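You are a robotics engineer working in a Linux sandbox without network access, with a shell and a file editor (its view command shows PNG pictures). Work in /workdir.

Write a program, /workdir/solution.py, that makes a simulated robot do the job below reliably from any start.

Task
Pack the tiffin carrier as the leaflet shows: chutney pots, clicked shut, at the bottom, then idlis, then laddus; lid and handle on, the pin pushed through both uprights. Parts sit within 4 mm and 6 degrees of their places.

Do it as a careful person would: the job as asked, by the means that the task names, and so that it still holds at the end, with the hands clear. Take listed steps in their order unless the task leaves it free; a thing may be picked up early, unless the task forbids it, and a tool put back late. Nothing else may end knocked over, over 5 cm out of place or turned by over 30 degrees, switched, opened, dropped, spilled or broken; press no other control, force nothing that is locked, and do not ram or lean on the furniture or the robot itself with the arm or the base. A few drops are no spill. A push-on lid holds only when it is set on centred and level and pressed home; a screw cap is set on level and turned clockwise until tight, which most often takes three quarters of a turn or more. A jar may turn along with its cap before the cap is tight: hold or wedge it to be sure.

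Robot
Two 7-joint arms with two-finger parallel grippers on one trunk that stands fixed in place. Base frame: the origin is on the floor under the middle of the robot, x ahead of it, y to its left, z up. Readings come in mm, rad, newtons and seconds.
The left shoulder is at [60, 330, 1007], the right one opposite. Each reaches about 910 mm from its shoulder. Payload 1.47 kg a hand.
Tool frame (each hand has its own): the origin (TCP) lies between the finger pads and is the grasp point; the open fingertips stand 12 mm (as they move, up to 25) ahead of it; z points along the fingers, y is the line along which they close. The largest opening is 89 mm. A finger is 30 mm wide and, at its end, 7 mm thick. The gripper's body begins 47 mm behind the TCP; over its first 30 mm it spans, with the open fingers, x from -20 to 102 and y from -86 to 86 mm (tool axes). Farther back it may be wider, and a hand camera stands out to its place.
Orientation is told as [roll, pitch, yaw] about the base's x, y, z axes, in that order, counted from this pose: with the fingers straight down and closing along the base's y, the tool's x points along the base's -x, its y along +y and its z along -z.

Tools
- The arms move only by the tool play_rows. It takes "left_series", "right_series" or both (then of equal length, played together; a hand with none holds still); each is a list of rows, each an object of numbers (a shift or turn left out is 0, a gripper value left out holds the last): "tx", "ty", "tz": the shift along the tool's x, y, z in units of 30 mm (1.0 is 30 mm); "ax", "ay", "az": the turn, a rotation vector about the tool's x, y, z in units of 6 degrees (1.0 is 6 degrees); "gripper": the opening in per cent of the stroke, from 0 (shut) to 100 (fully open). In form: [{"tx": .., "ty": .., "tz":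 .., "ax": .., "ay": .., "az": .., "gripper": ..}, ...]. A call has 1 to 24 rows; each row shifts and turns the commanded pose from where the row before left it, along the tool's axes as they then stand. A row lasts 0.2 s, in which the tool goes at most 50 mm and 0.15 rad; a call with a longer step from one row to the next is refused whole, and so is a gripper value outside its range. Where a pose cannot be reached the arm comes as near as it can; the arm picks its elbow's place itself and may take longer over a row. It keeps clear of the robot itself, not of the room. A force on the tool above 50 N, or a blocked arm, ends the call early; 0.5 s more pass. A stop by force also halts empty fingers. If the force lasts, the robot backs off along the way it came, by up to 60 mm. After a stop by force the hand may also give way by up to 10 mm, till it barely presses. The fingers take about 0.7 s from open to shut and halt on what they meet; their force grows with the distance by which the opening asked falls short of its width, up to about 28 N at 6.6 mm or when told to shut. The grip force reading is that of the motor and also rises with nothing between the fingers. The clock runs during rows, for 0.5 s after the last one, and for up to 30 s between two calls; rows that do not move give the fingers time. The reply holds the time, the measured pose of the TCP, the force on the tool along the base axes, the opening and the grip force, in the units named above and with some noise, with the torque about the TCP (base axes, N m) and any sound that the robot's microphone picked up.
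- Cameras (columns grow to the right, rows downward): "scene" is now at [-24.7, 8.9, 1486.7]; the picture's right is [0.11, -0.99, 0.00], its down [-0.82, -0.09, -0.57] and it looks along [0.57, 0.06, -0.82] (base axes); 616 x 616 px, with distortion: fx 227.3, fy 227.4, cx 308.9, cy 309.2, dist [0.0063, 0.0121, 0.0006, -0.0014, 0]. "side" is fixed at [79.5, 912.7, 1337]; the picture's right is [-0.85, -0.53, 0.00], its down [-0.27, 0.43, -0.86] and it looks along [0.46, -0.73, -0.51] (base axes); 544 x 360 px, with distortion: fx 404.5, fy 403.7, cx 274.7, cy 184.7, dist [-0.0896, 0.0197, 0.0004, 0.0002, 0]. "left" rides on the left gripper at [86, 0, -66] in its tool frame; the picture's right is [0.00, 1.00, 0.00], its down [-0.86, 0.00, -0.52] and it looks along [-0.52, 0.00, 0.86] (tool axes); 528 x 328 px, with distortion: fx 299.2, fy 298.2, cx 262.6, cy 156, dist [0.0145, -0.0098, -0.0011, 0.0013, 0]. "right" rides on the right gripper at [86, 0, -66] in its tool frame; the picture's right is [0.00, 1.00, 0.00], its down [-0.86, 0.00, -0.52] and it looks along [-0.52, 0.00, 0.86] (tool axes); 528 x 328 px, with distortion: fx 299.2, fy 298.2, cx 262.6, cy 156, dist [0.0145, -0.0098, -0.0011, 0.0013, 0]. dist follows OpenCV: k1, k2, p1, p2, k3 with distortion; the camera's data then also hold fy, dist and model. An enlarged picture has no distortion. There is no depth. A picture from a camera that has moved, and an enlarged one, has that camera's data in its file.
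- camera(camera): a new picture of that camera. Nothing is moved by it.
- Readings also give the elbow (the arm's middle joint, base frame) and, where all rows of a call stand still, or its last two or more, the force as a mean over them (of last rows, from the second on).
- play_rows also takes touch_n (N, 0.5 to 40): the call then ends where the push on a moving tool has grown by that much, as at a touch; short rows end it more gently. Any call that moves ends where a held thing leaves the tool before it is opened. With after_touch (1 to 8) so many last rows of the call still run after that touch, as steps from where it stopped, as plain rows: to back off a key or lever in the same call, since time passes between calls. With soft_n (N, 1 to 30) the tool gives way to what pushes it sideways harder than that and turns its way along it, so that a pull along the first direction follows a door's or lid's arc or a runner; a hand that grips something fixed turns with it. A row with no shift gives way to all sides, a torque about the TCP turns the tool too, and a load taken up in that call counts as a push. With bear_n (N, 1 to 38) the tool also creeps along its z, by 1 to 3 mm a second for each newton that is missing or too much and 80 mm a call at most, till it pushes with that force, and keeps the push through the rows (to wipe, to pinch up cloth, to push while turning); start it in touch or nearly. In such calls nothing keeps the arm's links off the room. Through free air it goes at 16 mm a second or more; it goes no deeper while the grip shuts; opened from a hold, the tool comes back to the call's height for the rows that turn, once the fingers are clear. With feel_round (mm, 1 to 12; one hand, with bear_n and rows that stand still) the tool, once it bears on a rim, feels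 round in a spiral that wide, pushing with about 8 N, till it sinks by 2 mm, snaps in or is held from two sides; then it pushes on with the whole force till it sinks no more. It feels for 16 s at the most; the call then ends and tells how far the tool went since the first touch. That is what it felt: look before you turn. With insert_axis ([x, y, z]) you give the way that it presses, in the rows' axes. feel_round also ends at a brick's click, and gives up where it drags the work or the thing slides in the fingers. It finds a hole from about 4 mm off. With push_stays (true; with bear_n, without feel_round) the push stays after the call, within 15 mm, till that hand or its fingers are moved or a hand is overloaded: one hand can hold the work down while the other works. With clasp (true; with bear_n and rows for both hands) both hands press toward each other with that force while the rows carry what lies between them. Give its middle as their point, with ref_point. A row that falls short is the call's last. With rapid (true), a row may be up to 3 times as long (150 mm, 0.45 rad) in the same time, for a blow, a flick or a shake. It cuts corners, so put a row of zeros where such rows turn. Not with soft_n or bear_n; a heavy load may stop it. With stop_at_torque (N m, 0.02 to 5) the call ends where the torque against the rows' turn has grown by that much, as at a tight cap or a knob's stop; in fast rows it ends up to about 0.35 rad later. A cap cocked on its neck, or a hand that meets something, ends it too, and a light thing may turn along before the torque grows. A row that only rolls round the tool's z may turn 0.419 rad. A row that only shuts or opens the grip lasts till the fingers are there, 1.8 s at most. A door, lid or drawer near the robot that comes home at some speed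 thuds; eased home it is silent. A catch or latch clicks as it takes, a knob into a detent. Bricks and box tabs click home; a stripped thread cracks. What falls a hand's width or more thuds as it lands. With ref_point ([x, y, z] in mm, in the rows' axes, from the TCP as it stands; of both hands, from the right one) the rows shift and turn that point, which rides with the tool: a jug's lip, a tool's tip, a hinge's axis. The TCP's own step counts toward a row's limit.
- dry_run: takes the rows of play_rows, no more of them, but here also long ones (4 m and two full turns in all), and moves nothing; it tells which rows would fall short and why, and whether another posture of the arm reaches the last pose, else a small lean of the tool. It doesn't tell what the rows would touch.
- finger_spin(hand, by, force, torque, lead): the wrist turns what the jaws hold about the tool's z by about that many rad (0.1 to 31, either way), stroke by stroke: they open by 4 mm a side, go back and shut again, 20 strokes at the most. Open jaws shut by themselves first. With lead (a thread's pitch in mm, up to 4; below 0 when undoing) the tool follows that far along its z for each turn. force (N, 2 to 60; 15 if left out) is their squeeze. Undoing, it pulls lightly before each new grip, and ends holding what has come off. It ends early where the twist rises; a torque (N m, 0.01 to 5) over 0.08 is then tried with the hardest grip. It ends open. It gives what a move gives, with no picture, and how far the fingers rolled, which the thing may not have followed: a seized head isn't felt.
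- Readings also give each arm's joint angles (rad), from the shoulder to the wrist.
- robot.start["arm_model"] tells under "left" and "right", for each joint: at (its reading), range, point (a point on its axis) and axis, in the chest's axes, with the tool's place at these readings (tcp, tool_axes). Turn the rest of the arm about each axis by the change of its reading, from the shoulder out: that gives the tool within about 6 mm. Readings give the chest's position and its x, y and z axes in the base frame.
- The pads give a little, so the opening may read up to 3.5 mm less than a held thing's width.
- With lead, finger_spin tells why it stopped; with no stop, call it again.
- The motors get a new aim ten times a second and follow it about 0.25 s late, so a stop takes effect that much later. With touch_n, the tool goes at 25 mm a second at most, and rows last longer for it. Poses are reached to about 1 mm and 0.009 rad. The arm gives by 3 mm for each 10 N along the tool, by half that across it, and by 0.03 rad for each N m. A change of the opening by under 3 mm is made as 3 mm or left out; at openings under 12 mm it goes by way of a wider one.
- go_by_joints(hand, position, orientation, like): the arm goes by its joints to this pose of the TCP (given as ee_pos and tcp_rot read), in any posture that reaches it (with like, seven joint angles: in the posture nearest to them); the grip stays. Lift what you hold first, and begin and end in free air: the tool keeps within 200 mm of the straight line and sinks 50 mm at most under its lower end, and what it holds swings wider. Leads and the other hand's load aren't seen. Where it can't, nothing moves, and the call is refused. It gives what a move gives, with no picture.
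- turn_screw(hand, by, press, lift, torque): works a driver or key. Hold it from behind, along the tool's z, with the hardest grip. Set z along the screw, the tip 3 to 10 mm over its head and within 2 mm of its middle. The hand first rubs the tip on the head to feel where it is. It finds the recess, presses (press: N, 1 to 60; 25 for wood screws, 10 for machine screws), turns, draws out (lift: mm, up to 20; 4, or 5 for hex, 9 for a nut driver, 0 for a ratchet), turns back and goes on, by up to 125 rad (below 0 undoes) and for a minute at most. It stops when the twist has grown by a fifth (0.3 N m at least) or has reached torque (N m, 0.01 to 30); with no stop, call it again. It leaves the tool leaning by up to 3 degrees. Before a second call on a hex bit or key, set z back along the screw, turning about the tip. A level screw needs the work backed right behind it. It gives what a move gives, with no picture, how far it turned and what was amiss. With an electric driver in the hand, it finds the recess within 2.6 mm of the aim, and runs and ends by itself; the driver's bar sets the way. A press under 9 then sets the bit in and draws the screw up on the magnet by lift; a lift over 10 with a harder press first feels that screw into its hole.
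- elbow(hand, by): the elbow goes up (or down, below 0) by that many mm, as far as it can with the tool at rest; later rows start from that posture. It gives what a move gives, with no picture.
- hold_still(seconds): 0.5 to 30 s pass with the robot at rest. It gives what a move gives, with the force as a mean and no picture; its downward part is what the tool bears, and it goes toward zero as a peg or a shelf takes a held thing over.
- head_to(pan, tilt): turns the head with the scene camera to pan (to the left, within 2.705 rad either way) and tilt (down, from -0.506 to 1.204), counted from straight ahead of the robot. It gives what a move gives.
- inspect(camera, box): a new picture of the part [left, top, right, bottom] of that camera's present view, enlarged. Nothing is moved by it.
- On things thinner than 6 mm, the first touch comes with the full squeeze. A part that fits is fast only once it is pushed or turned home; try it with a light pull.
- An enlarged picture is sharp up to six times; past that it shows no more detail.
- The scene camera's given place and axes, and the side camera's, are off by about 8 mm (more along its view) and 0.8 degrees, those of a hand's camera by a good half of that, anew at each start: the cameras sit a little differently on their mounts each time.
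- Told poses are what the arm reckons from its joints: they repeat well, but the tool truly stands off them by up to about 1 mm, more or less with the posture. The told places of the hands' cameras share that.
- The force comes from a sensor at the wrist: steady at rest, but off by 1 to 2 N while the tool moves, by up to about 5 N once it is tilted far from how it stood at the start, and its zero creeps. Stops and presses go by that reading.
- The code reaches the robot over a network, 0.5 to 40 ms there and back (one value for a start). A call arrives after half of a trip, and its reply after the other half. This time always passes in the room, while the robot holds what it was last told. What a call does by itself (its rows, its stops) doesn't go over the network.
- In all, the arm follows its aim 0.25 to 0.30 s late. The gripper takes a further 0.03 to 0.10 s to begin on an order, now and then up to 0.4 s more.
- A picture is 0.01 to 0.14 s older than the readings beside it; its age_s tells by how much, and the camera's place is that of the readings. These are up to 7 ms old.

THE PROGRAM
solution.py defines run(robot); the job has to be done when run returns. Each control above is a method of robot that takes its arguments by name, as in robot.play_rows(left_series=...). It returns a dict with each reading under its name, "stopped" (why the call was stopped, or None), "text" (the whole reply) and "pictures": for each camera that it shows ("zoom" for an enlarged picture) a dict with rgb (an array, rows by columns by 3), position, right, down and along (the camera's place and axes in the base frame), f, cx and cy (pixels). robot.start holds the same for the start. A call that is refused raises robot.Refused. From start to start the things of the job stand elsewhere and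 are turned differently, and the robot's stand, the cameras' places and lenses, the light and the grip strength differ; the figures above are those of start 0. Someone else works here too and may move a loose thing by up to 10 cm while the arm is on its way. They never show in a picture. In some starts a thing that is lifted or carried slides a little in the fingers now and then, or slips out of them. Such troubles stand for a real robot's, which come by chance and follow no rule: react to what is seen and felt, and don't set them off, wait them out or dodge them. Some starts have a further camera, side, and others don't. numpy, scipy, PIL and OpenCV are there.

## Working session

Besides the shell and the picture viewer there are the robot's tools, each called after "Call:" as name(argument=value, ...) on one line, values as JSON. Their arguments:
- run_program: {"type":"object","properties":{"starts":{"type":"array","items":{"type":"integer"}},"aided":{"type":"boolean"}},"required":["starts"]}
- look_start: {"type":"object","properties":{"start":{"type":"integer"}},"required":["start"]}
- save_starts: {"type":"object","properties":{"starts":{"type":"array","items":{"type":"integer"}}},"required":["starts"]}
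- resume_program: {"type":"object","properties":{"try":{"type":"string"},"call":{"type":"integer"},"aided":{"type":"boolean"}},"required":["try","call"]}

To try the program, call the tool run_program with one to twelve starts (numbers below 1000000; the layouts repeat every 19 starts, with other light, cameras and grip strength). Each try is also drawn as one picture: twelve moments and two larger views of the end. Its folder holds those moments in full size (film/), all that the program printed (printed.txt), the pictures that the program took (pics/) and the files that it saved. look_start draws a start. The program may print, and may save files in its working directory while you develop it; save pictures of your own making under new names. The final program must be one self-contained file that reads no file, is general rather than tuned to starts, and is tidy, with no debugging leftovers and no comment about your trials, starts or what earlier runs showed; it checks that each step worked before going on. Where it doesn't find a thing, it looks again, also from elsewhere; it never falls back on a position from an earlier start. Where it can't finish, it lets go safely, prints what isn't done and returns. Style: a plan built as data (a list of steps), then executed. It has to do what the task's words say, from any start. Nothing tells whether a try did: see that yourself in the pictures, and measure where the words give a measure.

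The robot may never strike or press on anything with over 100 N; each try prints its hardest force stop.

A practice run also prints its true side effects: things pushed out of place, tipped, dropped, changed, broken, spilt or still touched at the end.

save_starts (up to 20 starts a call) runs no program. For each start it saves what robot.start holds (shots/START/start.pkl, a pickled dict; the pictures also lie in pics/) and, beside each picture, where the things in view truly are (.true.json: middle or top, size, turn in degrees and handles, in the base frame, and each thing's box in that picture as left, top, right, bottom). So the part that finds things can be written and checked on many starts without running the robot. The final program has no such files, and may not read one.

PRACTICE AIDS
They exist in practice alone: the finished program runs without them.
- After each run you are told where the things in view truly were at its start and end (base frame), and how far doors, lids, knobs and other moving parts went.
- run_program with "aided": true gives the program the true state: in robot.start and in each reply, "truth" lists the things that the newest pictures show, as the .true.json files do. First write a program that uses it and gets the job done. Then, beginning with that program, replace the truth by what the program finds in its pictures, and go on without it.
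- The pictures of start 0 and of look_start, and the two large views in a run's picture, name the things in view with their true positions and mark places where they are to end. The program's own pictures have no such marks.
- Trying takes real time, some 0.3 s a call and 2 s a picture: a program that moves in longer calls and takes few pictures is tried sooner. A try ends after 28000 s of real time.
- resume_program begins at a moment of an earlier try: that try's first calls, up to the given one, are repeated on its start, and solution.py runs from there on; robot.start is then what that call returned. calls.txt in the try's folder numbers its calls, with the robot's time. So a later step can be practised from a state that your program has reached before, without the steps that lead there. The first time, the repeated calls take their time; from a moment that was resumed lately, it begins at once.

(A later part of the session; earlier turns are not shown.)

```bash
cd /workdir; cat src/c_sight.py src/d_scan.py
```

```text
# ---------------------------------------------------------------- pictures

def sample(image, spots):
    """The image's values at these pixels, interpolated; 0 outside of it."""
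    flat = np.asarray(spots, np.float32).reshape(-1, 2)
    rows = -(-len(flat) // 1024)
    padded = np.resize(flat, (rows, 1024, 2))
    values = cv2.remap(image, padded[..., 0], padded[..., 1], cv2.INTER_LINEAR)
    return values.reshape(rows * 1024, -1)[:len(flat)].reshape(spots.shape[:-1] + image.shape[2:])


def edge_tensor(rgb, sigma):
    """Per pixel, how the colour changes along x, along both and along y, in units of the picture's grain."""
    smooth = cv2.GaussianBlur(np.log(rgb + 12.0), (0, 0), sigma)
    dx, dy = cv2.Sobel(smooth, -1, 1, 0), cv2.Sobel(smooth, -1, 0, 1)
    tensor = np.dstack([(a * b).sum(-1) for a, b in ((dx, dx), (dx, dy), (dy, dy))])
    energy = (tensor[..., 0] + tensor[..., 2])[rgb.max(-1) > 0]
    return tensor / np.float32(max(np.median(energy), 0.004 / sigma ** 2))


def chroma(rgb):
    """Logarithms of red against green, of blue against green, and of green."""
    light = np.log(cv2.GaussianBlur(rgb, (0, 0), 1.0) + 4.0)
    return np.dstack([light[..., 0] - light[..., 1], light[..., 2] - light[..., 1], light[..., 1]])


def table_colour(pictures):
    """The commonest greenish colour in these pictures: the table's, as their camera shows it."""
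    colours = np.vstack([chroma(rgb)[::3, ::3].reshape(-1, 3) for rgb in pictures])
    colours = colours[(colours[:, 0] < -0.02) & (np.abs(colours[:, 1] + 0.2) < 0.3) & (colours[:, 2] > 3.3)]
    counts, *edges = np.histogram2d(colours[:, 0], colours[:, 1], 100, [[-0.8, 0.2]] * 2)
    peak = np.unravel_index(cv2.GaussianBlur(counts, (0, 0), 2.0).argmax(), counts.shape)
    middle = [edge[index] for edge, index in zip(edges, peak)]
    return np.median(colours[np.linalg.norm(colours[:, :2] - middle, axis=1) < 0.08], 0)


COLOURS = {                                    # tests on the chroma, counted from the table's
    "table": lambda r, b, g: (np.abs(r) < 0.095) & (np.abs(b) < 0.13) & (g > -1.2),
    "cap": lambda r, b, g: (r > 0.75) & (b > -0.2),
    "laddu": lambda r, b, g: (r > 0.36) & (b < -0.4),
    "pot": lambda r, b, g: (r < 0.07) & (b + r < -0.17) & (b < -0.1),
    "tray": lambda r, b, g: (b > 0.25) & (b - r > 0.25),
    "pale": lambda r, b, g: (np.abs(r - 0.24) < 0.15) & (np.abs(b - 0.1) < 0.2) & (g > -0.6),
    "black": lambda r, b, g: ((np.abs(r - 0.2) < 0.15) & (np.abs(b - 0.14) < 0.18)) * np.clip(-2.0 * g, 0, 1),
}


class View:
    """An undistorted picture with its camera's pose (x right, y down, z along)."""

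    def __init__(self, picture, mounting=None, table=None):
        u, _, v = np.linalg.svd(np.array([picture["right"], picture["down"], picture["along"]], float).T)
        self.told = Pose(picture["position"], u @ v)
        self.camera = self.told * mounting if mounting else self.told
        self.f, self.centre = picture["f"], np.array([picture["cx"], picture["cy"]])
        self.rgb = np.asarray(picture["rgb"], np.float32)
        self.table, self.tool, self.opening = table, None, None
        self.clear = np.zeros(self.rgb.shape[:2], np.uint8)
        self.clear[3:-3, 3:-3] = 1
        self.tensors = {}

    def pixels(self, points):
        local = (np.asarray(points, float) - self.camera.p) @ self.camera.R
        return self.centre + self.f * local[..., :2] / np.maximum(local[..., 2:], 1.0)

    def grain(self, place):
        """How many mm a pixel covers at that place."""
        return max((place - self.camera.p) @ self.camera.R[:, 2], 30.0) / self.f

    def on_plane(self, pixels, z):
        """Where the rays through these pixels meet the level plane at height z."""
        flat = (np.asarray(pixels, float) - self.centre) / self.f
        rays = np.concatenate([flat, np.ones_like(flat[..., :1])], -1) @ self.camera.R.T
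        return self.camera.p + rays * (z - self.camera.p[2]) / rays[..., 2:]

    def from_above(self, chart, z, image=None):
        """The picture redrawn on a chart, true for what lies at height z; black where unseen."""
        image = self.rgb if image is None else image.astype(np.float32)
        fineness = chart.scale / self.grain(chart.place(np.array(chart.shape[::-1]) / 2, z))
        image = cv2.GaussianBlur(image, (0, 0), 0.4 * fineness) if fineness > 1.3 else image
        return sample(image, self.pixels(chart.grid(z)))

    def tints(self):
        """The chroma counted from the table's, and the brightness from that of the table nearby."""
        r, b, g = np.moveaxis(chroma(self.rgb) - self.table, -1, 0)
        bare = np.float32(COLOURS["table"](r, b, g))
        light, share = (cv2.blur(cv2.blur(layer, (91, 91)), (61, 61)) for layer in (g * bare, bare))
        return r, b, g - light / (share + 0.005)

    def coloured(self, name):
        return np.float32(COLOURS[name](*self.tints)) * self.clear

    def hide(self, solids, margin=1.0):
        """Leaves out what these convex solids cover, and a margin round them."""
        for cloud in solids:
            hull = cv2.convexHull(np.clip(self.pixels(cloud), -5000, 5000).astype(np.int32))
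            cv2.fillConvexPoly(self.clear, hull, 0)
            cv2.polylines(self.clear, [hull], True, 0, 1 + int(2 * margin / self.grain(cloud.mean(0))))

    def shows(self, points):
        return sample(self.clear, self.pixels(points)) > 0

    def contrast(self, spots, normals, sigma):
        """How strongly an edge runs through these pixels, across these directions."""
        if sigma not in self.tensors:
            self.tensors[sigma] = edge_tensor(self.rgb, sigma)
        xx, xy, yy = np.moveaxis(sample(self.tensors[sigma], spots), -1, 0)
        across = np.maximum(xx * normals[..., 0] ** 2 + 2 * xy * normals.prod(-1) + yy * normals[..., 1] ** 2, 0)
        along = np.maximum(xx + yy - across, 0)
        return np.maximum(np.sqrt(across) - 0.8 * np.sqrt(along), 0)

    def trace(self, points, directions):
        """Pixels of outline samples, and the unit normals there."""
        spots = self.pixels(points)
        ahead = self.pixels(points + 0.05 * directions) - spots + 1e-9
        return spots, unit(ahead[..., ::-1] * [1, -1])


class Chart:
    """A grid over the table: columns run along x, rows along y."""

    def __init__(self, low, high, scale):
        self.low, self.scale = np.array(low[:2], float), scale
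        self.shape = tuple(np.ceil((np.array(high[:2]) - self.low) / scale).astype(int)[::-1])

    @staticmethod
    def around(place, radius, scale):
        return Chart(np.array(place[:2]) - radius, np.array(place[:2]) + radius, scale)

    def place(self, cell, z):
        flat = self.low + self.scale * np.asarray(cell, float)
        return np.concatenate([flat, np.full_like(flat[..., :1], z)], -1)

    def grid(self, z):
        return self.place(np.dstack(np.meshgrid(np.arange(self.shape[1]), np.arange(self.shape[0]))), z)


def disc_kernel(radius):
    size = 2 * int(round(radius)) + 1
    return cv2.getStructuringElement(cv2.MORPH_ELLIPSE, (size, size))


# ---------------------------------------------------------------- fitting outlines

ON_TABLE = (20, 20, 0, 0, 0, 10)               # how freely a fit may shift (mm) and turn (degrees)
UNTURNED = (20, 20, 0, 0, 0, 0)


def search(view, outline, pose, shifts=((0, 0, 0),), yaws=(0,), step=2.0):
    """The shifted and turned pose at which an outline lies on the most edges."""
    sigma = min((1.0, 1.6, 2.5, 4.0, 6.5), key=lambda s: abs(s - 0.55 * step / view.grain(pose.p)))
    shifts, best = np.array(shifts, float), (-1.0, pose)
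    for yaw in yaws:
        start = Pose(pose.p, pose.R @ turned(yaw))
        samples = outline(start.inverse()(view.camera.p))
        samples = samples[::1 + len(samples) // 200]
        points = start(samples[:, :3])
        spots = view.pixels(points + shifts[:, None])
        normals = view.trace(points, samples[:, 3:6] @ start.R.T)[1]
        found = np.where(sample(view.clear, spots) > 0, np.tanh(view.contrast(spots, normals, sigma) / 3.0), 0.15)
        scores = found @ samples[:, 6] / (samples[:, 6].sum() + 1e-6)
        if scores.max() > best[0]:
            best = (scores.max(), start.shifted(shifts[scores.argmax()]))
    return best[1]


def square(reach, step, axes=((1, 0, 0), (0, 1, 0))):
    """Shifts that cover a square, or as many dimensions as there are axes."""
    ticks = step * np.arange(-round(reach / step), round(reach / step) + 1)
    return np.array(list(itertools.product(ticks, repeat=len(axes)))) @ np.array(axes, float)


def nearest_edges(view, samples, pose, reach):
    """For each outline sample: its pixel, its normal, how far off the edge lies, and how clear that edge is."""
    spots, normals = view.trace(pose(samples[:, :3]), samples[:, 3:6] @ pose.R.T)
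    offsets = np.arange(-np.ceil(reach) - 0.5, np.ceil(reach) + 0.6, 0.5)
    profile = view.contrast(spots[:, None] + offsets[:, None] * normals[:, None], normals[:, None], 1.0)
    before, here, after = profile[:, :-2], profile[:, 1:-1], profile[:, 2:]
    peaks = np.where((here > before) & (here >= after), np.tanh(here / 3.0) ** 2, 0.0)
    pick = (np.arange(len(spots)), (peaks * (1 + 0.1 * np.log1p(here)) / (1 + (offsets[1:-1] / reach) ** 2 * 2)).argmax(1))
    fine = 0.25 * (before[pick] - after[pick]) / np.minimum(before[pick] - 2 * here[pick] + after[pick], -1e-6)
    return spots, normals, offsets[1:-1][pick[1]] + np.clip(fine, -0.25, 0.25), peaks[pick]


def fit(views, outline, pose, freedom, reach=2.5, leeway=0.6):
    """Draws an outline onto the nearest edges in these views. Freedom is told in the pose's own axes.

    Returns the pose, the share of the outline in view that lies on edges, and the share that is in view.
    """
    free = np.flatnonzero(freedom)
    spread, values = np.array(freedom, float)[free], np.zeros(len(free))

    def moved(change):
        full = np.zeros(6)
        full[free] = change
        return pose * Pose(full[:3], Rotation.from_rotvec(full[3:], degrees=True).as_matrix())

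    for span in (reach, reach, reach / 2, leeway, leeway, leeway):
        now, tally = moved(values), np.zeros(3)
        probes = [moved(values + 0.05 * axis) for axis in np.eye(len(free))]
        normal_matrix, pull = np.diag(spread ** -2.0), -values / spread ** 2
        for view in views:
            samples = outline(now.inverse()(view.camera.p))
            tally[2] += samples[:, 6].sum()
            samples = samples[view.shows(now(samples[:, :3]))]
            if len(samples) == 0:
                continue
            grain = view.grain(now(samples[:, :3]).mean(0))
            width = max(span / grain, 1.0)
            spots, normals, offsets, clarity = nearest_edges(view, samples, now, 1.5 * width)
            slopes = np.column_stack([np.sum((view.pixels(p(samples[:, :3])) - spots) * normals, 1) / 0.05 for p in probes])
            weights = samples[:, 6] * clarity / (1 + (1.5 * offsets / width) ** 2) * grain ** 2 / 1.5
            normal_matrix += slopes.T @ (weights[:, None] * slopes)
            pull += slopes.T @ (weights * offsets)
            tally[:2] += [samples[:, 6] @ (clarity * (np.abs(offsets) <= width)), samples[:, 6].sum()]
        values = values + np.linalg.solve(normal_matrix, pull)
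    return moved(values), tally[0] / (tally[1] + 1e-6), tally[1] / (tally[2] + 1e-6)


# ---------------------------------------------------------------- calibration

def speckle(view, chart, z):
    """The table's fine texture from above, and where it is seen."""
    seen = (view.from_above(chart, z, view.coloured("table")) > 0.5).astype(np.uint8)
    seen = cv2.erode(cv2.morphologyEx(seen, cv2.MORPH_CLOSE, disc_kernel(1)), disc_kernel(3)).astype(np.float32)
    light = np.log(view.from_above(chart, z).sum(-1) + 3.0) * seen

    def mean(sigma):
        return cv2.GaussianBlur(light, (0, 0), sigma) / (cv2.GaussianBlur(seen, (0, 0), sigma) + 1e-3)

    return np.clip(mean(0.9) - mean(4.0), -0.05, 0.05) * seen, seen


def same_spots(first, second, reach, half=22):
    """Pairs of chart cells at which two speckle images show the same patch."""
    pairs, edge = [], half + reach
    for row, column in itertools.product(*(range(edge, n - edge, 32) for n in first[0].shape)):
        patch = np.s_[row - half:row + half + 1, column - half:column + half + 1]
        if min(first[1][patch].mean(), second[1][patch].mean()) < 0.9:
            continue
        surround = second[0][row - edge:row + edge + 1, column - edge:column + edge + 1]
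        match = cv2.matchTemplate(surround, first[0][patch], cv2.TM_CCOEFF_NORMED)
        _, best, _, (u, v) = cv2.minMaxLoc(match)
        if best > 0.35 and 0 < min(u, v) and max(u, v) < 2 * reach:
            below = np.array([match[v, u - 1], match[v - 1, u]])
            above = np.array([match[v, u + 1], match[v + 1, u]])
            peak = np.array([u, v]) + 0.5 * (below - above) / (below - 2 * best + above)
            pairs.append([[column, row], peak - reach + [column, row]])
    return np.array(pairs, float).reshape(-1, 2, 2)


def fingertips_seen(view, first_time):
    """The point between the fingertips, in the axes of the camera that shows them."""
    outline, pose = finger_outline(view.opening), view.tool
    if first_time:
        pose = search(view, outline, pose, square(12, 1.5, view.camera.R.T) * 1.0, step=1.5)
    pose, support, _ = fit([view], outline, pose, (20, 20, 20, 0, 0, 0), reach=1.5, leeway=0.3)
    if support < 0.5:
        raise Trouble("a hand camera does not show its fingers clearly")
    return view.camera.inverse()(pose([0, 0, tip_ahead(view.opening)]))


def align(pairs, target, apply, guess, spread, reach, radius=260.0):
    """Finds the values for which the pairs of views agree on the table round target.

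    apply(values) sets the views' cameras accordingly and returns the table's height.
    """
    def misfit(values):
        z = apply(values)
        gaps = [(a.on_plane(here, z) - b.on_plane(there, z))[:, :2].ravel() for a, b, here, there in links]
        return np.concatenate(gaps + [values / spread])

    chart, height, links = Chart.around(target, radius, 1.15), apply(guess), []
    textures = {view: speckle(view, chart, height) for view in set(itertools.chain(*pairs))}
    for a, b in pairs:
        spots = chart.place(same_spots(textures[a], textures[b], reach), height)
        if len(spots) > 3:
            links.append((a, b, a.pixels(spots[:, 0]), b.pixels(spots[:, 1])))
    if len(links) < 4:
        raise Trouble("too little of the table was seen to calibrate a camera")
    for scale in (6.0, 2.0, 0.7):
        guess = least_squares(misfit, guess, loss="cauchy", f_scale=scale).x
    if np.median(np.abs(misfit(guess))) > 1.0:
        raise Trouble("the views of the table do not agree")
    return guess


def calibrate_hand(views, fingers, target):
    """How a hand camera sits on its mount, and the table's height.

    The view of the fingers fixes the camera's place; views of one spot from several sides fix its turn.
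    """
    def apply(values):
        turn = Rotation.from_rotvec(values[:3] / 300.0).as_matrix()
        for view in [*views, fingers]:
            view.camera = view.told * Pose(truly - turn @ seen, turn)
        return target[2] + values[3]

    truly, found = fingers.told.inverse()(fingers.tool([0, 0, tip_ahead(fingers.opening)])), np.zeros(4)
    for reach in (20, 4):
        seen = fingertips_seen(fingers, first_time=reach > 4)
        found = align(list(itertools.combinations(views, 2)), target, apply, found, 10.0, reach)
        height = apply(found)
    return fingers.told.inverse() * fingers.camera, height


def calibrate_head(tiles, views, target):
    """How the head camera sits on its mount, from what it shares with calibrated views."""
    def apply(values):
        for tile in tiles:
            tile.camera = tile.told * Pose(values[:3], Rotation.from_rotvec(values[3:] / 600.0).as_matrix())
        return target[2]

    found = np.zeros(6)
    for reach in (36, 4):
        found = align(list(itertools.product(tiles, views)), target, apply, found, 8.0, reach, 520.0)
    apply(found)
    return tiles[0].told.inverse() * tiles[0].camera
# ---------------------------------------------------------------- finding things

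@dataclass(eq=False)
class Thing:
    kind: str
    pose: Pose
    packed: bool = False

    @property
    def solids(self):
        return [self.pose(cloud) for cloud in SOLIDS[self.kind]]

    @property
    def footprint(self):
        return cv2.convexHull(np.vstack(self.solids)[:, :2].astype(np.float32))

    def gap_to(self, place):
        """How far a place lies outside of the thing, seen from above."""
        return -cv2.pointPolygonTest(self.footprint, (float(place[0]), float(place[1])), True)


@dataclass(frozen=True)
class Sign:
    """The patch of colour that gives a kind of thing away."""
    colour: str
    half_size: tuple                           # a radius, or half a length and half a width
    height: float
    count: int = 1                             # how many such things there are
    yaws: tuple = (0,)                         # how the patch may be turned
    doubt: tuple = (8.0, 0.0)                  # how far off (mm, degrees) the patch may tell the pose
    origin: tuple = (0, 0, 0)                  # the thing's origin, from the table under the patch
    sure: float = 0.5                          # the share of its outline that has to lie on edges


SIGNS = {
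    "leaflet": Sign("pale", (16, LEAFLET[1]), 0, yaws=tuple(range(-30, 31, 3)), doubt=(10, 4), origin=(-16, 0, 0), sure=0.4),
    "tray": Sign("tray", TRAY[:2], TRAY[2], yaws=tuple(range(0, 180, 6)), doubt=(8, 4), sure=0.2),
    "tin": Sign("pale", (56,), TIN_HEIGHT, 3, doubt=(12, 90)),
    "lid": Sign("pale", (58,), 6, doubt=(12, 0), sure=0.55),
    "frame": Sign("pale", (60,), FRAME_FLOOR, doubt=(12, 90), sure=0.55),
    "cap": Sign("cap", (25,), 5, 3),
    "laddu": Sign("laddu", (19,), 21, 3, origin=(0, 0, 4)),
    "pot": Sign("pot", (20,), POT_HEIGHT, 3, doubt=(5, 0), sure=0.25),
    "idli": Sign("pale", (24,), 16, 3, origin=(0, 0, 4), sure=0.65),
    "handle": Sign("black", (30, 10), BAR_HEIGHT, yaws=tuple(range(0, 180, 10)), doubt=(21, 12), sure=0.45),
    "pin": Sign("black", (9,), 16, doubt=(9, 180), origin=(0, 0, 16), sure=0.5),
}


def colour_chart(views, chart, colour, z):
    """Where that colour lies at height z, and where any of the views sees."""
    seen = np.array([view.from_above(chart, z, view.clear) for view in views])
    found = np.array([view.from_above(chart, z, view.coloured(colour)) for view in views])
    return found.sum(0) / (seen.sum(0) + 1e-3) * seen.max(0), seen.max(0)


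def table_top(views, z):
    """The corners of the table's top, as far as the views show it."""
    chart = Chart([100, -900], [1000, 900], 4.0)
    green = (colour_chart(views, chart, "table", z)[0] > 0.5).astype(np.uint8)
    patches = cv2.findContours(cv2.morphologyEx(green, cv2.MORPH_OPEN, disc_kernel(2)),
                               cv2.RETR_EXTERNAL, cv2.CHAIN_APPROX_NONE)[0]
    if not patches:
        raise Trouble("the table is not in sight")
    hull = cv2.convexHull(max(patches, key=cv2.contourArea))
    return chart.place(hull[:, 0], z)


def patches(views, sign, top, most):
    """Poses over the table at which a patch of the sign's colour and shape shows, the best first."""
    chart, z = Chart(top.min(0) - 40, top.max(0) + 40, 2.0 if min(sign.half_size) < 15 else 3.0), top[0, 2]
    found, seen = colour_chart(views, chart, sign.colour, z + sign.height)
    ticks = chart.scale * np.arange(-(n := int(np.linalg.norm(sign.half_size) / chart.scale) + 5), n + 1)
    cells, scores = np.dstack(np.meshgrid(ticks, ticks)), []
    for yaw in sign.yaws:
        flat = np.abs(cells @ turned(yaw)[:2, :2])
        outside = (np.linalg.norm(flat, axis=-1, keepdims=True) if len(sign.half_size) == 1 else flat) - sign.half_size
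        inner, outer = (cv2.filter2D(found, -1, kernel) / np.maximum(cv2.filter2D(seen, -1, kernel), 0.6 * kernel.sum())
                        for kernel in (np.float32(outside.max(-1) < 0), np.float32(np.abs(outside.max(-1) - 7) < 5)))
        scores.append(inner - 0.7 * outer)
    over_table = cv2.fillConvexPoly(np.zeros(chart.shape, np.uint8), np.int32((top[:, :2] - chart.low) / chart.scale), 1)
    away_from_ends = cv2.erode(over_table, np.ones((1 + 2 * int(sign.height / chart.scale), 1)))
    best, poses = np.max(scores, 0) * away_from_ends, []
    while len(poses) < most and best.max() > 0.2:
        row, column = np.unravel_index(best.argmax(), best.shape)
        yaw = sign.yaws[np.argmax([score[row, column] for score in scores])]
        poses.append(standing(chart.place([column, row], z), yaw) * Pose(sign.origin))
        cv2.circle(best, (int(column), int(row)), int(1.3 * max(sign.half_size) / chart.scale), 0, -1)
    return poses


def best_view(views, points):
    return max(views, key=lambda view: view.shows(points).mean() / view.grain(points.mean(0)) ** 0.2)


def colour_share(views, kind, pose):
    """How much of the thing's telling patch has its colour, as far as it is in view."""
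    sign = SIGNS[kind]
    spots = pose(0.6 * square(1.0, 0.25) * [sign.half_size[0], sign.half_size[-1], 0] + sign.height * UP - sign.origin)
    coloured = sum(sample(view.coloured(sign.colour), view.pixels(spots)).sum() for view in views)
    return (coloured + 1) / (sum(view.shows(spots).sum() for view in views) + 1)


def locate(views, kind, pose, reach, turn):
    """Measures a thing that lies within reach (mm) and turn (degrees) of that pose; also returns how sure that is."""
    outline, view = OUTLINES[kind], best_view(views, pose(np.vstack(SOLIDS[kind])[::10]))
    step = float(np.clip(reach / 5, 1.5, 3.0))
    shifts, yaws = square(reach, step), np.arange(-turn, turn + 0.1, 2.0)
    if kind in TWO_PARTS:
        round_part, turning_part = TWO_PARTS[kind]
        pose, support, _ = fit(views, round_part, search(view, round_part, pose, shifts, step=step), UNTURNED)
        if support < 0.4:
            return pose, 0.0
        pose = search(view, turning_part, pose, yaws=yaws, step=1.5)
    else:
        pose = search(view, outline, pose, shifts, (0,) if kind in ROUND else yaws, step)
    pose, support, share = fit(views, outline, pose, UNTURNED if kind in ROUND else ON_TABLE)
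    return pose, support * min(1.0, 4 * share * len(views), 4 * colour_share(views, kind, pose))


def scan(views, top, wanted, known=()):
    """The things that the views show over top, besides the known ones; wanted tells how many of each kind."""
    def vacant(pose):
        return all(other.gap_to(pose.p) > 0 for other in [*known, *things]
                   if other.kind != "tray" and (other.kind != "tin" or kind not in SMALL))

    things = []
    for kind, count in wanted.items():
        sign = SIGNS[kind]
        guesses = patches(views, sign, top, count + (5 if sign.colour in ("pale", "black") else 1)) if count else []
        found = [locate(views, kind, guess, *sign.doubt) for guess in guesses if vacant(guess)]
        for pose, sureness in sorted(found, key=lambda candidate: -candidate[1]):
            if sureness > sign.sure and count and vacant(pose):
                things.append(Thing(kind, pose)); things[-1].s=sureness
                count -= 1
                for view in views if kind == "leaflet" else ():
                    view.hide(things[-1].solids, 3.0)
            elif vacant(pose): REJ[kind]=max(REJ.get(kind,0),round(float(sureness),2))
    return things
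REJ={}
```

```bash
cd /workdir; cat src/e_world.py src/f_plan.py
```

```text
# ---------------------------------------------------------------- the cameras and what they have seen

TABLE_HEIGHT = 740.0                           # a first guess; the calibration measures it
HEAD_TURN = {"pan": 0.1, "tilt": 0.95}
HEAD_STRIPS = ((-660, -160), (-220, 300), (240, 760))
CALIBRATION_LOOKS = ((380, 60, 0), (370, 60, 20), (370, 180, 20), (390, 180, 0), (370, 300, 20), (380, 300, 0))
CAMERA_AXES = np.column_stack([[0.0, 1.0, 0.0], np.cross(GAZE, [0.0, 1.0, 0.0]), GAZE])


class Eyes:
    """Takes enlarged pictures, and knows how each camera sits and how it shows the table."""

    def __init__(self, robot):
        self.robot, self.lenses = robot, dict(robot.start["pictures"])
        self.mounting, self.tint, self.head = {}, {}, None

    def take(self, camera, box=None):
        rows, columns = self.lenses[camera]["rgb"].shape[:2]
        box = [0, 0, columns, rows] if box is None else [int(round(side)) for side in box]
        picture = self.robot.inspect(camera=camera, box=box)["pictures"]["zoom"]
        return View(picture, self.mounting.get(camera), self.tint.get(camera))

    def frame_on(self, camera, where, points):
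        """A picture that just holds the points, by the camera that stands at that pose."""
        lens = self.lenses[camera]
        size = np.array(lens["rgb"].shape[1::-1], float)
        local = where.inverse()(points)
        spots = np.array([lens["cx"], lens["cy"]]) + lens["f"] * local[:, :2] / np.maximum(local[:, 2:], 1.0)
        low, high = np.clip(spots.min(0), 0, size), np.clip(spots.max(0), 0, size)
        half = size * np.clip(((high - low) / size).max(), 1 / 6, 1.0) / 2
        middle = np.clip((low + high) / 2, half, size - half)
        return self.take(camera, [*(middle - half), *(middle + half)])

    def by_head(self):
        """The table from the head, in three pictures."""
        if self.head is None:
            self.robot.head_to(**HEAD_TURN)
            self.head = self.take("scene").told
        return [self.frame_on("scene", self.head, block([230, y0, TABLE_HEIGHT], [930, y1, TABLE_HEIGHT], 400))
                for y0, y1 in HEAD_STRIPS]

    def by_hand(self, arm, points=None, box=None):
        """A hand camera's picture of the points, or of a box of its view, with the fingers left out."""
        camera = arm.pose * Pose(LENS, CAMERA_AXES) * self.mounting.get(arm.side, Pose([0, 0, 0]))
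        view = self.take(arm.side, box) if points is None else self.frame_on(arm.side, camera, points)
        view.tool, view.opening = arm.pose, arm.width
        if box is None:
            view.hide([view.tool(block(*corners, 100)) for corners in finger_boxes(arm.width)], 0.5)
        return view

    def learn_tint(self, camera, views):
        self.tint[camera] = table_colour([view.rgb for view in views])
        for view in views:
            view.table = self.tint[camera]

    def calibrate(self, arm, target):
        """Calibrates an arm's camera over a spot of the table. Returns the views and the table's height."""
        views, fingers = [], None
        for distance, yaw, lean in CALIBRATION_LOOKS[::1 if arm.twist(arm.pose) < 0 else -1]:
            arm.go(viewpoint(target, distance, yaw, lean), opening=60.0)
            arm.tuck()
            views.append(self.by_hand(arm, box=[44, 0, 484, 273]))
            fingers = fingers or self.by_hand(arm, box=[114, 140, 414, 328])
        self.learn_tint(arm.side, views)
        self.mounting[arm.side], height = calibrate_hand(views, fingers, target)
        return views, height


def surround(clouds, margin):
    """The points of these clouds, spread out by a margin."""
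    points = np.vstack(clouds)[::7]
    return np.vstack([points + margin * heading(angle) for angle in range(0, 360, 60)])


class World:
    """The table and the things on it."""

    def __init__(self, top):
        self.top, self.things = top, []
        self.wall = Thing("wall", standing([600, top[:, 1].min() + 5.0, self.z]))

    @property
    def z(self):
        return self.top[0, 2]

    def loose(self, kind):
        return [thing for thing in self.things if thing.kind == kind and not thing.packed]

    def packed(self, *kinds):
        return [thing for thing in self.things if thing.packed and (not kinds or thing.kind in kinds)]

    @property
    def frame(self):
        return self.packed("frame")[0]

    @property
    def tier(self):
        """The uppermost of the frame, the tins in it and the lid."""
        return max(self.packed("frame", "tin", "lid"), key=lambda thing: thing.pose.p[2])

    @property
    def missing(self):
        """How many of each kind are not accounted for."""
        return {kind: sign.count - sum(thing.kind == kind for thing in self.things) for kind, sign in SIGNS.items()}

    @property
    def skyline(self):
        return self.z + (FRAME_HEIGHT + 34.0 if self.packed("handle") else FRAME_HEIGHT)

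    def obstacles(self, but=None):
        return [np.vstack(thing.solids) for thing in [*self.things, self.wall] if thing is not but]

    def seat(self, kind, spot):
        """Where a thing belongs, given its spot in the frame."""
        middle = self.tier if kind in SMALL else self.frame
        place = Pose([*middle.pose.p[:2], self.z], self.frame.pose.R) * spot
        return Pose([*self.pot_at(place).pose.p[:2], place.p[2]], place.R) if kind == "cap" else place

    def pot_at(self, place):
        return min(self.packed("pot"), key=lambda pot: apart(pot.pose.p, place.p))

    def move_carrier(self, thing, pose):
        """Notes that a packed thing is now at that pose, and all others with it."""
        change = pose * thing.pose.inverse()
        for other in self.packed():
            other.pose = change * other.pose

    def measure_carrier(self, views, reach=6.0, turn=4.0):
        """Measures the carrier by its uppermost tier and its uprights. Returns whether it was there."""
        tier, frame = self.tier, self.frame
        outline = {"frame": disc_outline, "tin": rim_outline, "lid": lid_outline}[tier.kind]
        view = best_view(views, tier.pose(circle(TIN_OUTER, 0)))
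        pose = search(view, outline, tier.pose, square(reach, 1.5 if reach < 20 else 3.0), step=1.5 if reach < 20 else 3.0)
        pose, support, share = fit(views, outline, pose, UNTURNED)
        if support < 0.45 or share * len(views) < 0.15:
            return False
        self.move_carrier(tier, pose)
        above = FRAME_FLOOR if tier is frame else pose.p[2] - self.z + (TIN_HEIGHT if tier.kind == "tin" else 6.0)
        outline = functools.partial(upright_outline, above=above)
        pose = search(view, outline, frame.pose, yaws=np.arange(-turn, turn + 0.1, 1.0), step=1.5)
        play = 0.01 if tier is frame else 1.0
        pose, support, share = fit(views, outline, pose, (play, play, 0, 0, 0, 3), reach=2.0)
        if support > 0.3 and share * len(views) > 0.25:
            self.move_carrier(frame, Pose(frame.pose.p, pose.R))
            frame.pose = pose
        return True

    def take_in(self, views, top=None):
        """Adds the missing things that the views show."""
        for view in views:
            for thing in self.packed() + self.loose("leaflet"):
                view.hide([np.vstack(thing.solids)] if thing.kind == "leaflet" else thing.solids, 2.0)
        for thing in scan(views, self.top if top is None else top, self.missing, self.things):
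            thing.packed = thing.kind == "frame"
            self.things.append(thing)
        for tray, thing in itertools.product(self.loose("tray"), self.things):
            if thing.kind in FOOD and not thing.packed:
                thing.pose = Pose(thing.pose.p, tray.pose.R)

    def room_chart(self, but):
        """A chart of how far each spot of the table lies from its edge and from all things but these."""
        chart = Chart(self.top.min(0) - 10, self.top.max(0) + 10, 2.0)
        free = cv2.fillConvexPoly(np.zeros(chart.shape, np.uint8), np.int32((self.top[:, :2] - chart.low) / 2.0), 1)
        for thing in self.things:
            if thing not in but:
                cv2.fillConvexPoly(free, np.int32(np.round((thing.footprint - chart.low) / 2.0)), 0)
        room = 2.0 * cv2.distanceTransform(free, cv2.DIST_L2, 5)
        return lambda places: sample(room, (np.asarray(places)[..., :2] - chart.low) / 2.0)
# ---------------------------------------------------------------- planning grasps

LIFT = 55.0                                    # every grasp is entered and left by this much of straight way
EASY_REACH = 620.0                             # from a shoulder, seen from above
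CARRIER_YAW = -90.0                            # the pin then goes in from the right
ALL_ROUND = tuple(range(0, 360, 15))


@dataclass(frozen=True)
class Grip:
    """How a kind of thing is held."""
    width: float
    height: float                              # of the grasp point, over the thing's origin
    tips: float                                # how far the fingertips reach past the grasp point
    stations: tuple = ((0, 0, 0),)             # x and y of the grasp point, and the tool's yaw
    spins: tuple = ALL_ROUND                   # turns that leave the thing as it was
    leans: tuple = (0, -4, 4, -8, 8, -12, 12, -16, 16, -22, 22)
    rolls: tuple = (0,)
    shifts: tuple = (0,)                       # of the fingers along their own width
    ground: float = -99.0                      # the fingertips' corners stay above this height
    room: float = 16.0                         # the fingers come down this much wider than the thing
    release: float = 16.0                      # and let go this much wider
    play: tuple = (3, 3, 2, 0, 0, 0)           # how the thing may sit amiss in the fingers, in its own axes

    def holds(self):
        """The ways to hold the thing, as the tool's pose in the thing's frame."""
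        for (x, y, yaw), lean, roll, shift in itertools.product(self.stations, self.leans, self.rolls, self.shifts):
            hold = tool_pose([x, y, self.height], yaw, lean, roll) * Pose([shift, 0, self.tips - tip_ahead(self.width)])
            lowest = hold([[-12, 0, tip_ahead(self.width)], [12, 0, tip_ahead(self.width)]])[:, 2].min()
            yield hold.raised(max(0.0, self.ground - lowest))


RIM_STATIONS = tuple((*(57.2 * heading(azimuth))[:2], azimuth + side) for azimuth in range(60, 121, 15) for side in (-90, 90))
GRIPS = {
    "frame": Grip(3, 162, 14, ((UPRIGHT, 0, 90), (UPRIGHT, 0, -90)), (0, 180), (0, -10, 10, -20, 20), room=26),
    "tin": Grip(6, 36, 12, RIM_STATIONS, (0, 180), (0, -10, 10, -20, 20), room=22, play=(3, 3, 3, 3, 3, 3)),
    "pot": Grip(44, 22, 8, shifts=(-2, 2), release=5),
    "cap": Grip(49, 4, 3, shifts=(-2, 2), ground=0.8, room=14, release=4.5),
    "idli": Grip(48, 13, 7, spins=tuple(range(0, 360, 36)), shifts=(-2, 2), ground=4, room=9, release=4),
    "laddu": Grip(38, 17, 7, spins=tuple(range(0, 360, 36)), shifts=(-4, 4), room=10, release=4),
    "lid": Grip(48, 15, 3.5, leans=(0, -6, 6, -12, 12), ground=10, play=(3, 3, 2, 2, 2, 0)),
    "handle": Grip(18, BAR_HEIGHT, 15, spins=(0, 180), leans=(0, -10, 10), rolls=(0, -10, 10, -20, 20), room=20,
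                   play=(3, 1, 2, 2, 2, 0.5)),
    "pin": Grip(16, 0, 10, ((-5, 0, 180),), (0,), (0, -10, 10), (0, -10, 10), room=18, release=12, play=(3, 2, 3, 0, 3, 1)),
}


@dataclass
class Move:
    """One thing's way from where it is to a place."""
    arm: Arm
    thing: Thing
    grasp: Pose                                # the tool in the thing's frame
    spin: Pose                                 # the thing in the frame of its place
    cost: float


def clearance(tool, boxes, cloud):
    """How far the points stay from these boxes of the tool frame; below 0 some lie inside."""
    local = (cloud - tool.p) @ tool.R
    local = local[np.all((local > boxes[:, 0].min(0) - 15) & (local < boxes[:, 1].max(0) + 15), 1)].astype(np.float32)
    if len(local) == 0:
        return 15.0
    outside = np.abs(local[:, None] - np.float32(boxes.mean(1))) - np.float32(boxes[:, 1] - boxes[:, 0]) / 2
    return float((np.sqrt(np.sum(np.maximum(outside, 0) ** 2, -1)) + np.minimum(outside.max(-1), 0)).min())


def hand_boxes(opening):
    return np.vstack([finger_boxes(opening), BODY_BOXES])


def cruising(world, tool, load=None):
    """The tool's pose raised till the fingers, and a load given in the tool frame, pass over everything."""
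    points = block([-16, -40, 0], [16, 40, 25], 100) if load is None else np.vstack([load, [0, 0, 25]])
    return tool.raised(world.skyline + 13.0 - tool(points)[:, 2].min())


def station_cost(world, arm, tool, opening, load, obstacles):
    """How awkward it is to come down to a tool pose with that load; infinite where it cannot be done."""
    slack = min(arm.slack(tool), arm.slack(tool.raised(LIFT)))
    if slack < 3.0:
        return np.inf
    boxes, high = hand_boxes(opening), cruising(world, tool, load)
    gaps = [clearance(tool, boxes, cloud) for cloud in obstacles]
    inward = arm.within_reach(high).p - high.p
    if inward.any():
        boxes = np.vstack([boxes, [[load.min(0), load.max(0)]]])
        gaps += [clearance(tool.raised(LIFT + 10).shifted(inward), boxes, cloud) - 3.0 for cloud in obstacles]
    if min(gaps, default=1.0) < -0.5:
        return np.inf
    return 40.0 / (slack + 5.0) + 0.02 * np.linalg.norm(inward) + sum(max(0.0, 8.0 / (gap + 1.0) - 0.5) for gap in gaps)


def plan_move(world, arms, thing, place, spins=None):
    """The least awkward way to bring a thing to a place in one grasp, or None."""
    def near(pose):
        return [cloud for cloud in (c[np.linalg.norm((c - pose.p)[:, :2], axis=1) < 230] for c in others) if len(cloud)]

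    def cheapest(arm, pose, turns, opening, obstacles):
        poses = [standing([0, 0, 0], turn) for turn in turns]
        costs = [station_cost(world, arm, pose * turn * hold, opening, load, obstacles) for turn in poses]
        return min(costs), poses[int(np.argmin(costs))]

    grip, best = GRIPS[thing.kind], None
    others = world.obstacles(but=thing)
    at_pick, at_place = near(thing.pose), near(place)
    spins = spins or (ALL_ROUND if thing.kind in ROUND else grip.spins)
    for hold, arm in itertools.product(grip.holds(), arms):
        cost = 0.08 * hold.tilt + 0.01 * max(0.0, apart(thing.pose.p, arm.shoulder) - 500.0)
        if best and cost > best.cost or max(apart(pose.p, arm.shoulder) for pose in (thing.pose, place)) > 880:
            continue
        load = hold.inverse()(np.vstack(SOLIDS[thing.kind])[::5])
        placing, to = cheapest(arm, place, spins, grip.width + grip.release, at_place)
        if cost + placing < (best.cost if best else np.inf):
            picking, at = cheapest(arm, thing.pose, grip.spins, grip.width + grip.room, at_pick)
            if cost + placing + picking < (best.cost if best else np.inf):
                best = Move(arm, thing, at * hold, to * at.inverse(), cost + placing + picking)
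    return best


def free_spots(world, arms, thing):
    """Places on the table where a thing could be set down to be taken anew, the best first."""
    places = world.frame.pose.p + square(300, 20)
    room = world.room_chart([thing])(places) - np.linalg.norm(np.vstack(SOLIDS[thing.kind])[:, :2], axis=1).max()
    stretch = np.array([max(apart(place, arm.shoulder) for arm in arms) for place in places])
    costs = np.maximum(stretch - EASY_REACH, 0) + 3 * np.maximum(30 - room, 0) + 0.1 * np.linalg.norm(places - thing.pose.p, axis=1)
    return [standing(places[k], CARRIER_YAW) for k in np.argsort(costs) if room[k] > 8.0]


def carrier_spot(world, arms):
    """Where the carrier should stand for both hands to work on it; the way there has to be free."""
    start = world.frame.pose.p
    room = world.room_chart(world.packed())
    places = start + square(200, 5)
    ways = start + np.linspace(0, 1, 25)[:, None, None] * (places - start)
    radius = 68.0 if world.packed("tin") else 64.5
    free = room(ways).min(0) >= min(radius + 4.0, room(start[None])[0] - 0.5)
    costs = sum(np.maximum(np.linalg.norm((places - arm.shoulder)[:, :2], axis=1) - EASY_REACH, 0) ** 2 / 50 for arm in arms)
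    costs += np.maximum(radius + 25 - room(places), 0) ** 2 / 20 + 0.05 * np.linalg.norm(places - start, axis=1)
    costs[len(places) // 2] -= 12.0
    return standing(places[np.where(free, costs, np.inf).argmin()], CARRIER_YAW)


def plan_carry(world, arms, goal):
    """The arm, its hold on an upright, and the carrier's poses on the way to goal; or None."""
    start, grip, best = world.frame.pose, GRIPS["frame"], (np.inf, None)
    obstacles = [np.vstack(thing.solids) for thing in world.things if not thing.packed]
    for turn in (wrap(goal.yaw - start.yaw, 180), wrap(goal.yaw - start.yaw + 180, 360)):
        rows = max(np.linalg.norm(goal.p - start.p) / 10.0, abs(turn) / 4.0)
        way = [standing(start.p + s * (goal.p - start.p), start.yaw + s * turn) for s in [0, *gently(rows)]]
        for arm, hold, spin in itertools.product(arms, grip.holds(), grip.spins):
            hold = standing([0, 0, 0], spin) * hold
            tools = [pose * hold for pose in way]
            slack = min(arm.slack(tool) for tool in [*tools[::2], tools[0].raised(40), tools[-1].raised(40)])
            cost = 40.0 / (slack + 5.0) + 0.15 * hold.tilt + 0.01 * abs(turn) if slack > 3.0 else np.inf
            if cost < best[0] and min(clearance(tool, hand_boxes(30), c) for tool in tools[::3] for c in obstacles) > 8.0:
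                best = (cost, (arm, hold, way))
    return best[1]


def lookouts(world, arm, target, obstacles):
    """Two poses from which an arm's camera sees a spot of the carrier from directions far apart."""
    poses = [viewpoint(target, 300.0, yaw, lean) for yaw in range(100, 261, 20) for lean in range(-10, 81, 10)]
    poses = [pose for pose in poses if arm.slack(pose) > 10.0 and cruising(world, pose).p[2] < pose.p[2]
             and all(clearance(pose, hand_boxes(STROKE), cloud) >= 15.0 for cloud in obstacles)]

    def worth(pair):
        first, second = (world.frame.pose.R.T @ pose.R @ GAZE for pose in pair)
        return abs(np.cross(first, second)[0]) + 1.2 * min(abs(first[0]), abs(second[0]), 0.5)

    if len(poses) < 2:
        raise Trouble(f"the {arm.side} hand finds no place to watch from")
    return sorted(max(itertools.combinations(poses, 2), key=worth), key=lambda pose: pose.angle_to(arm.pose))
```

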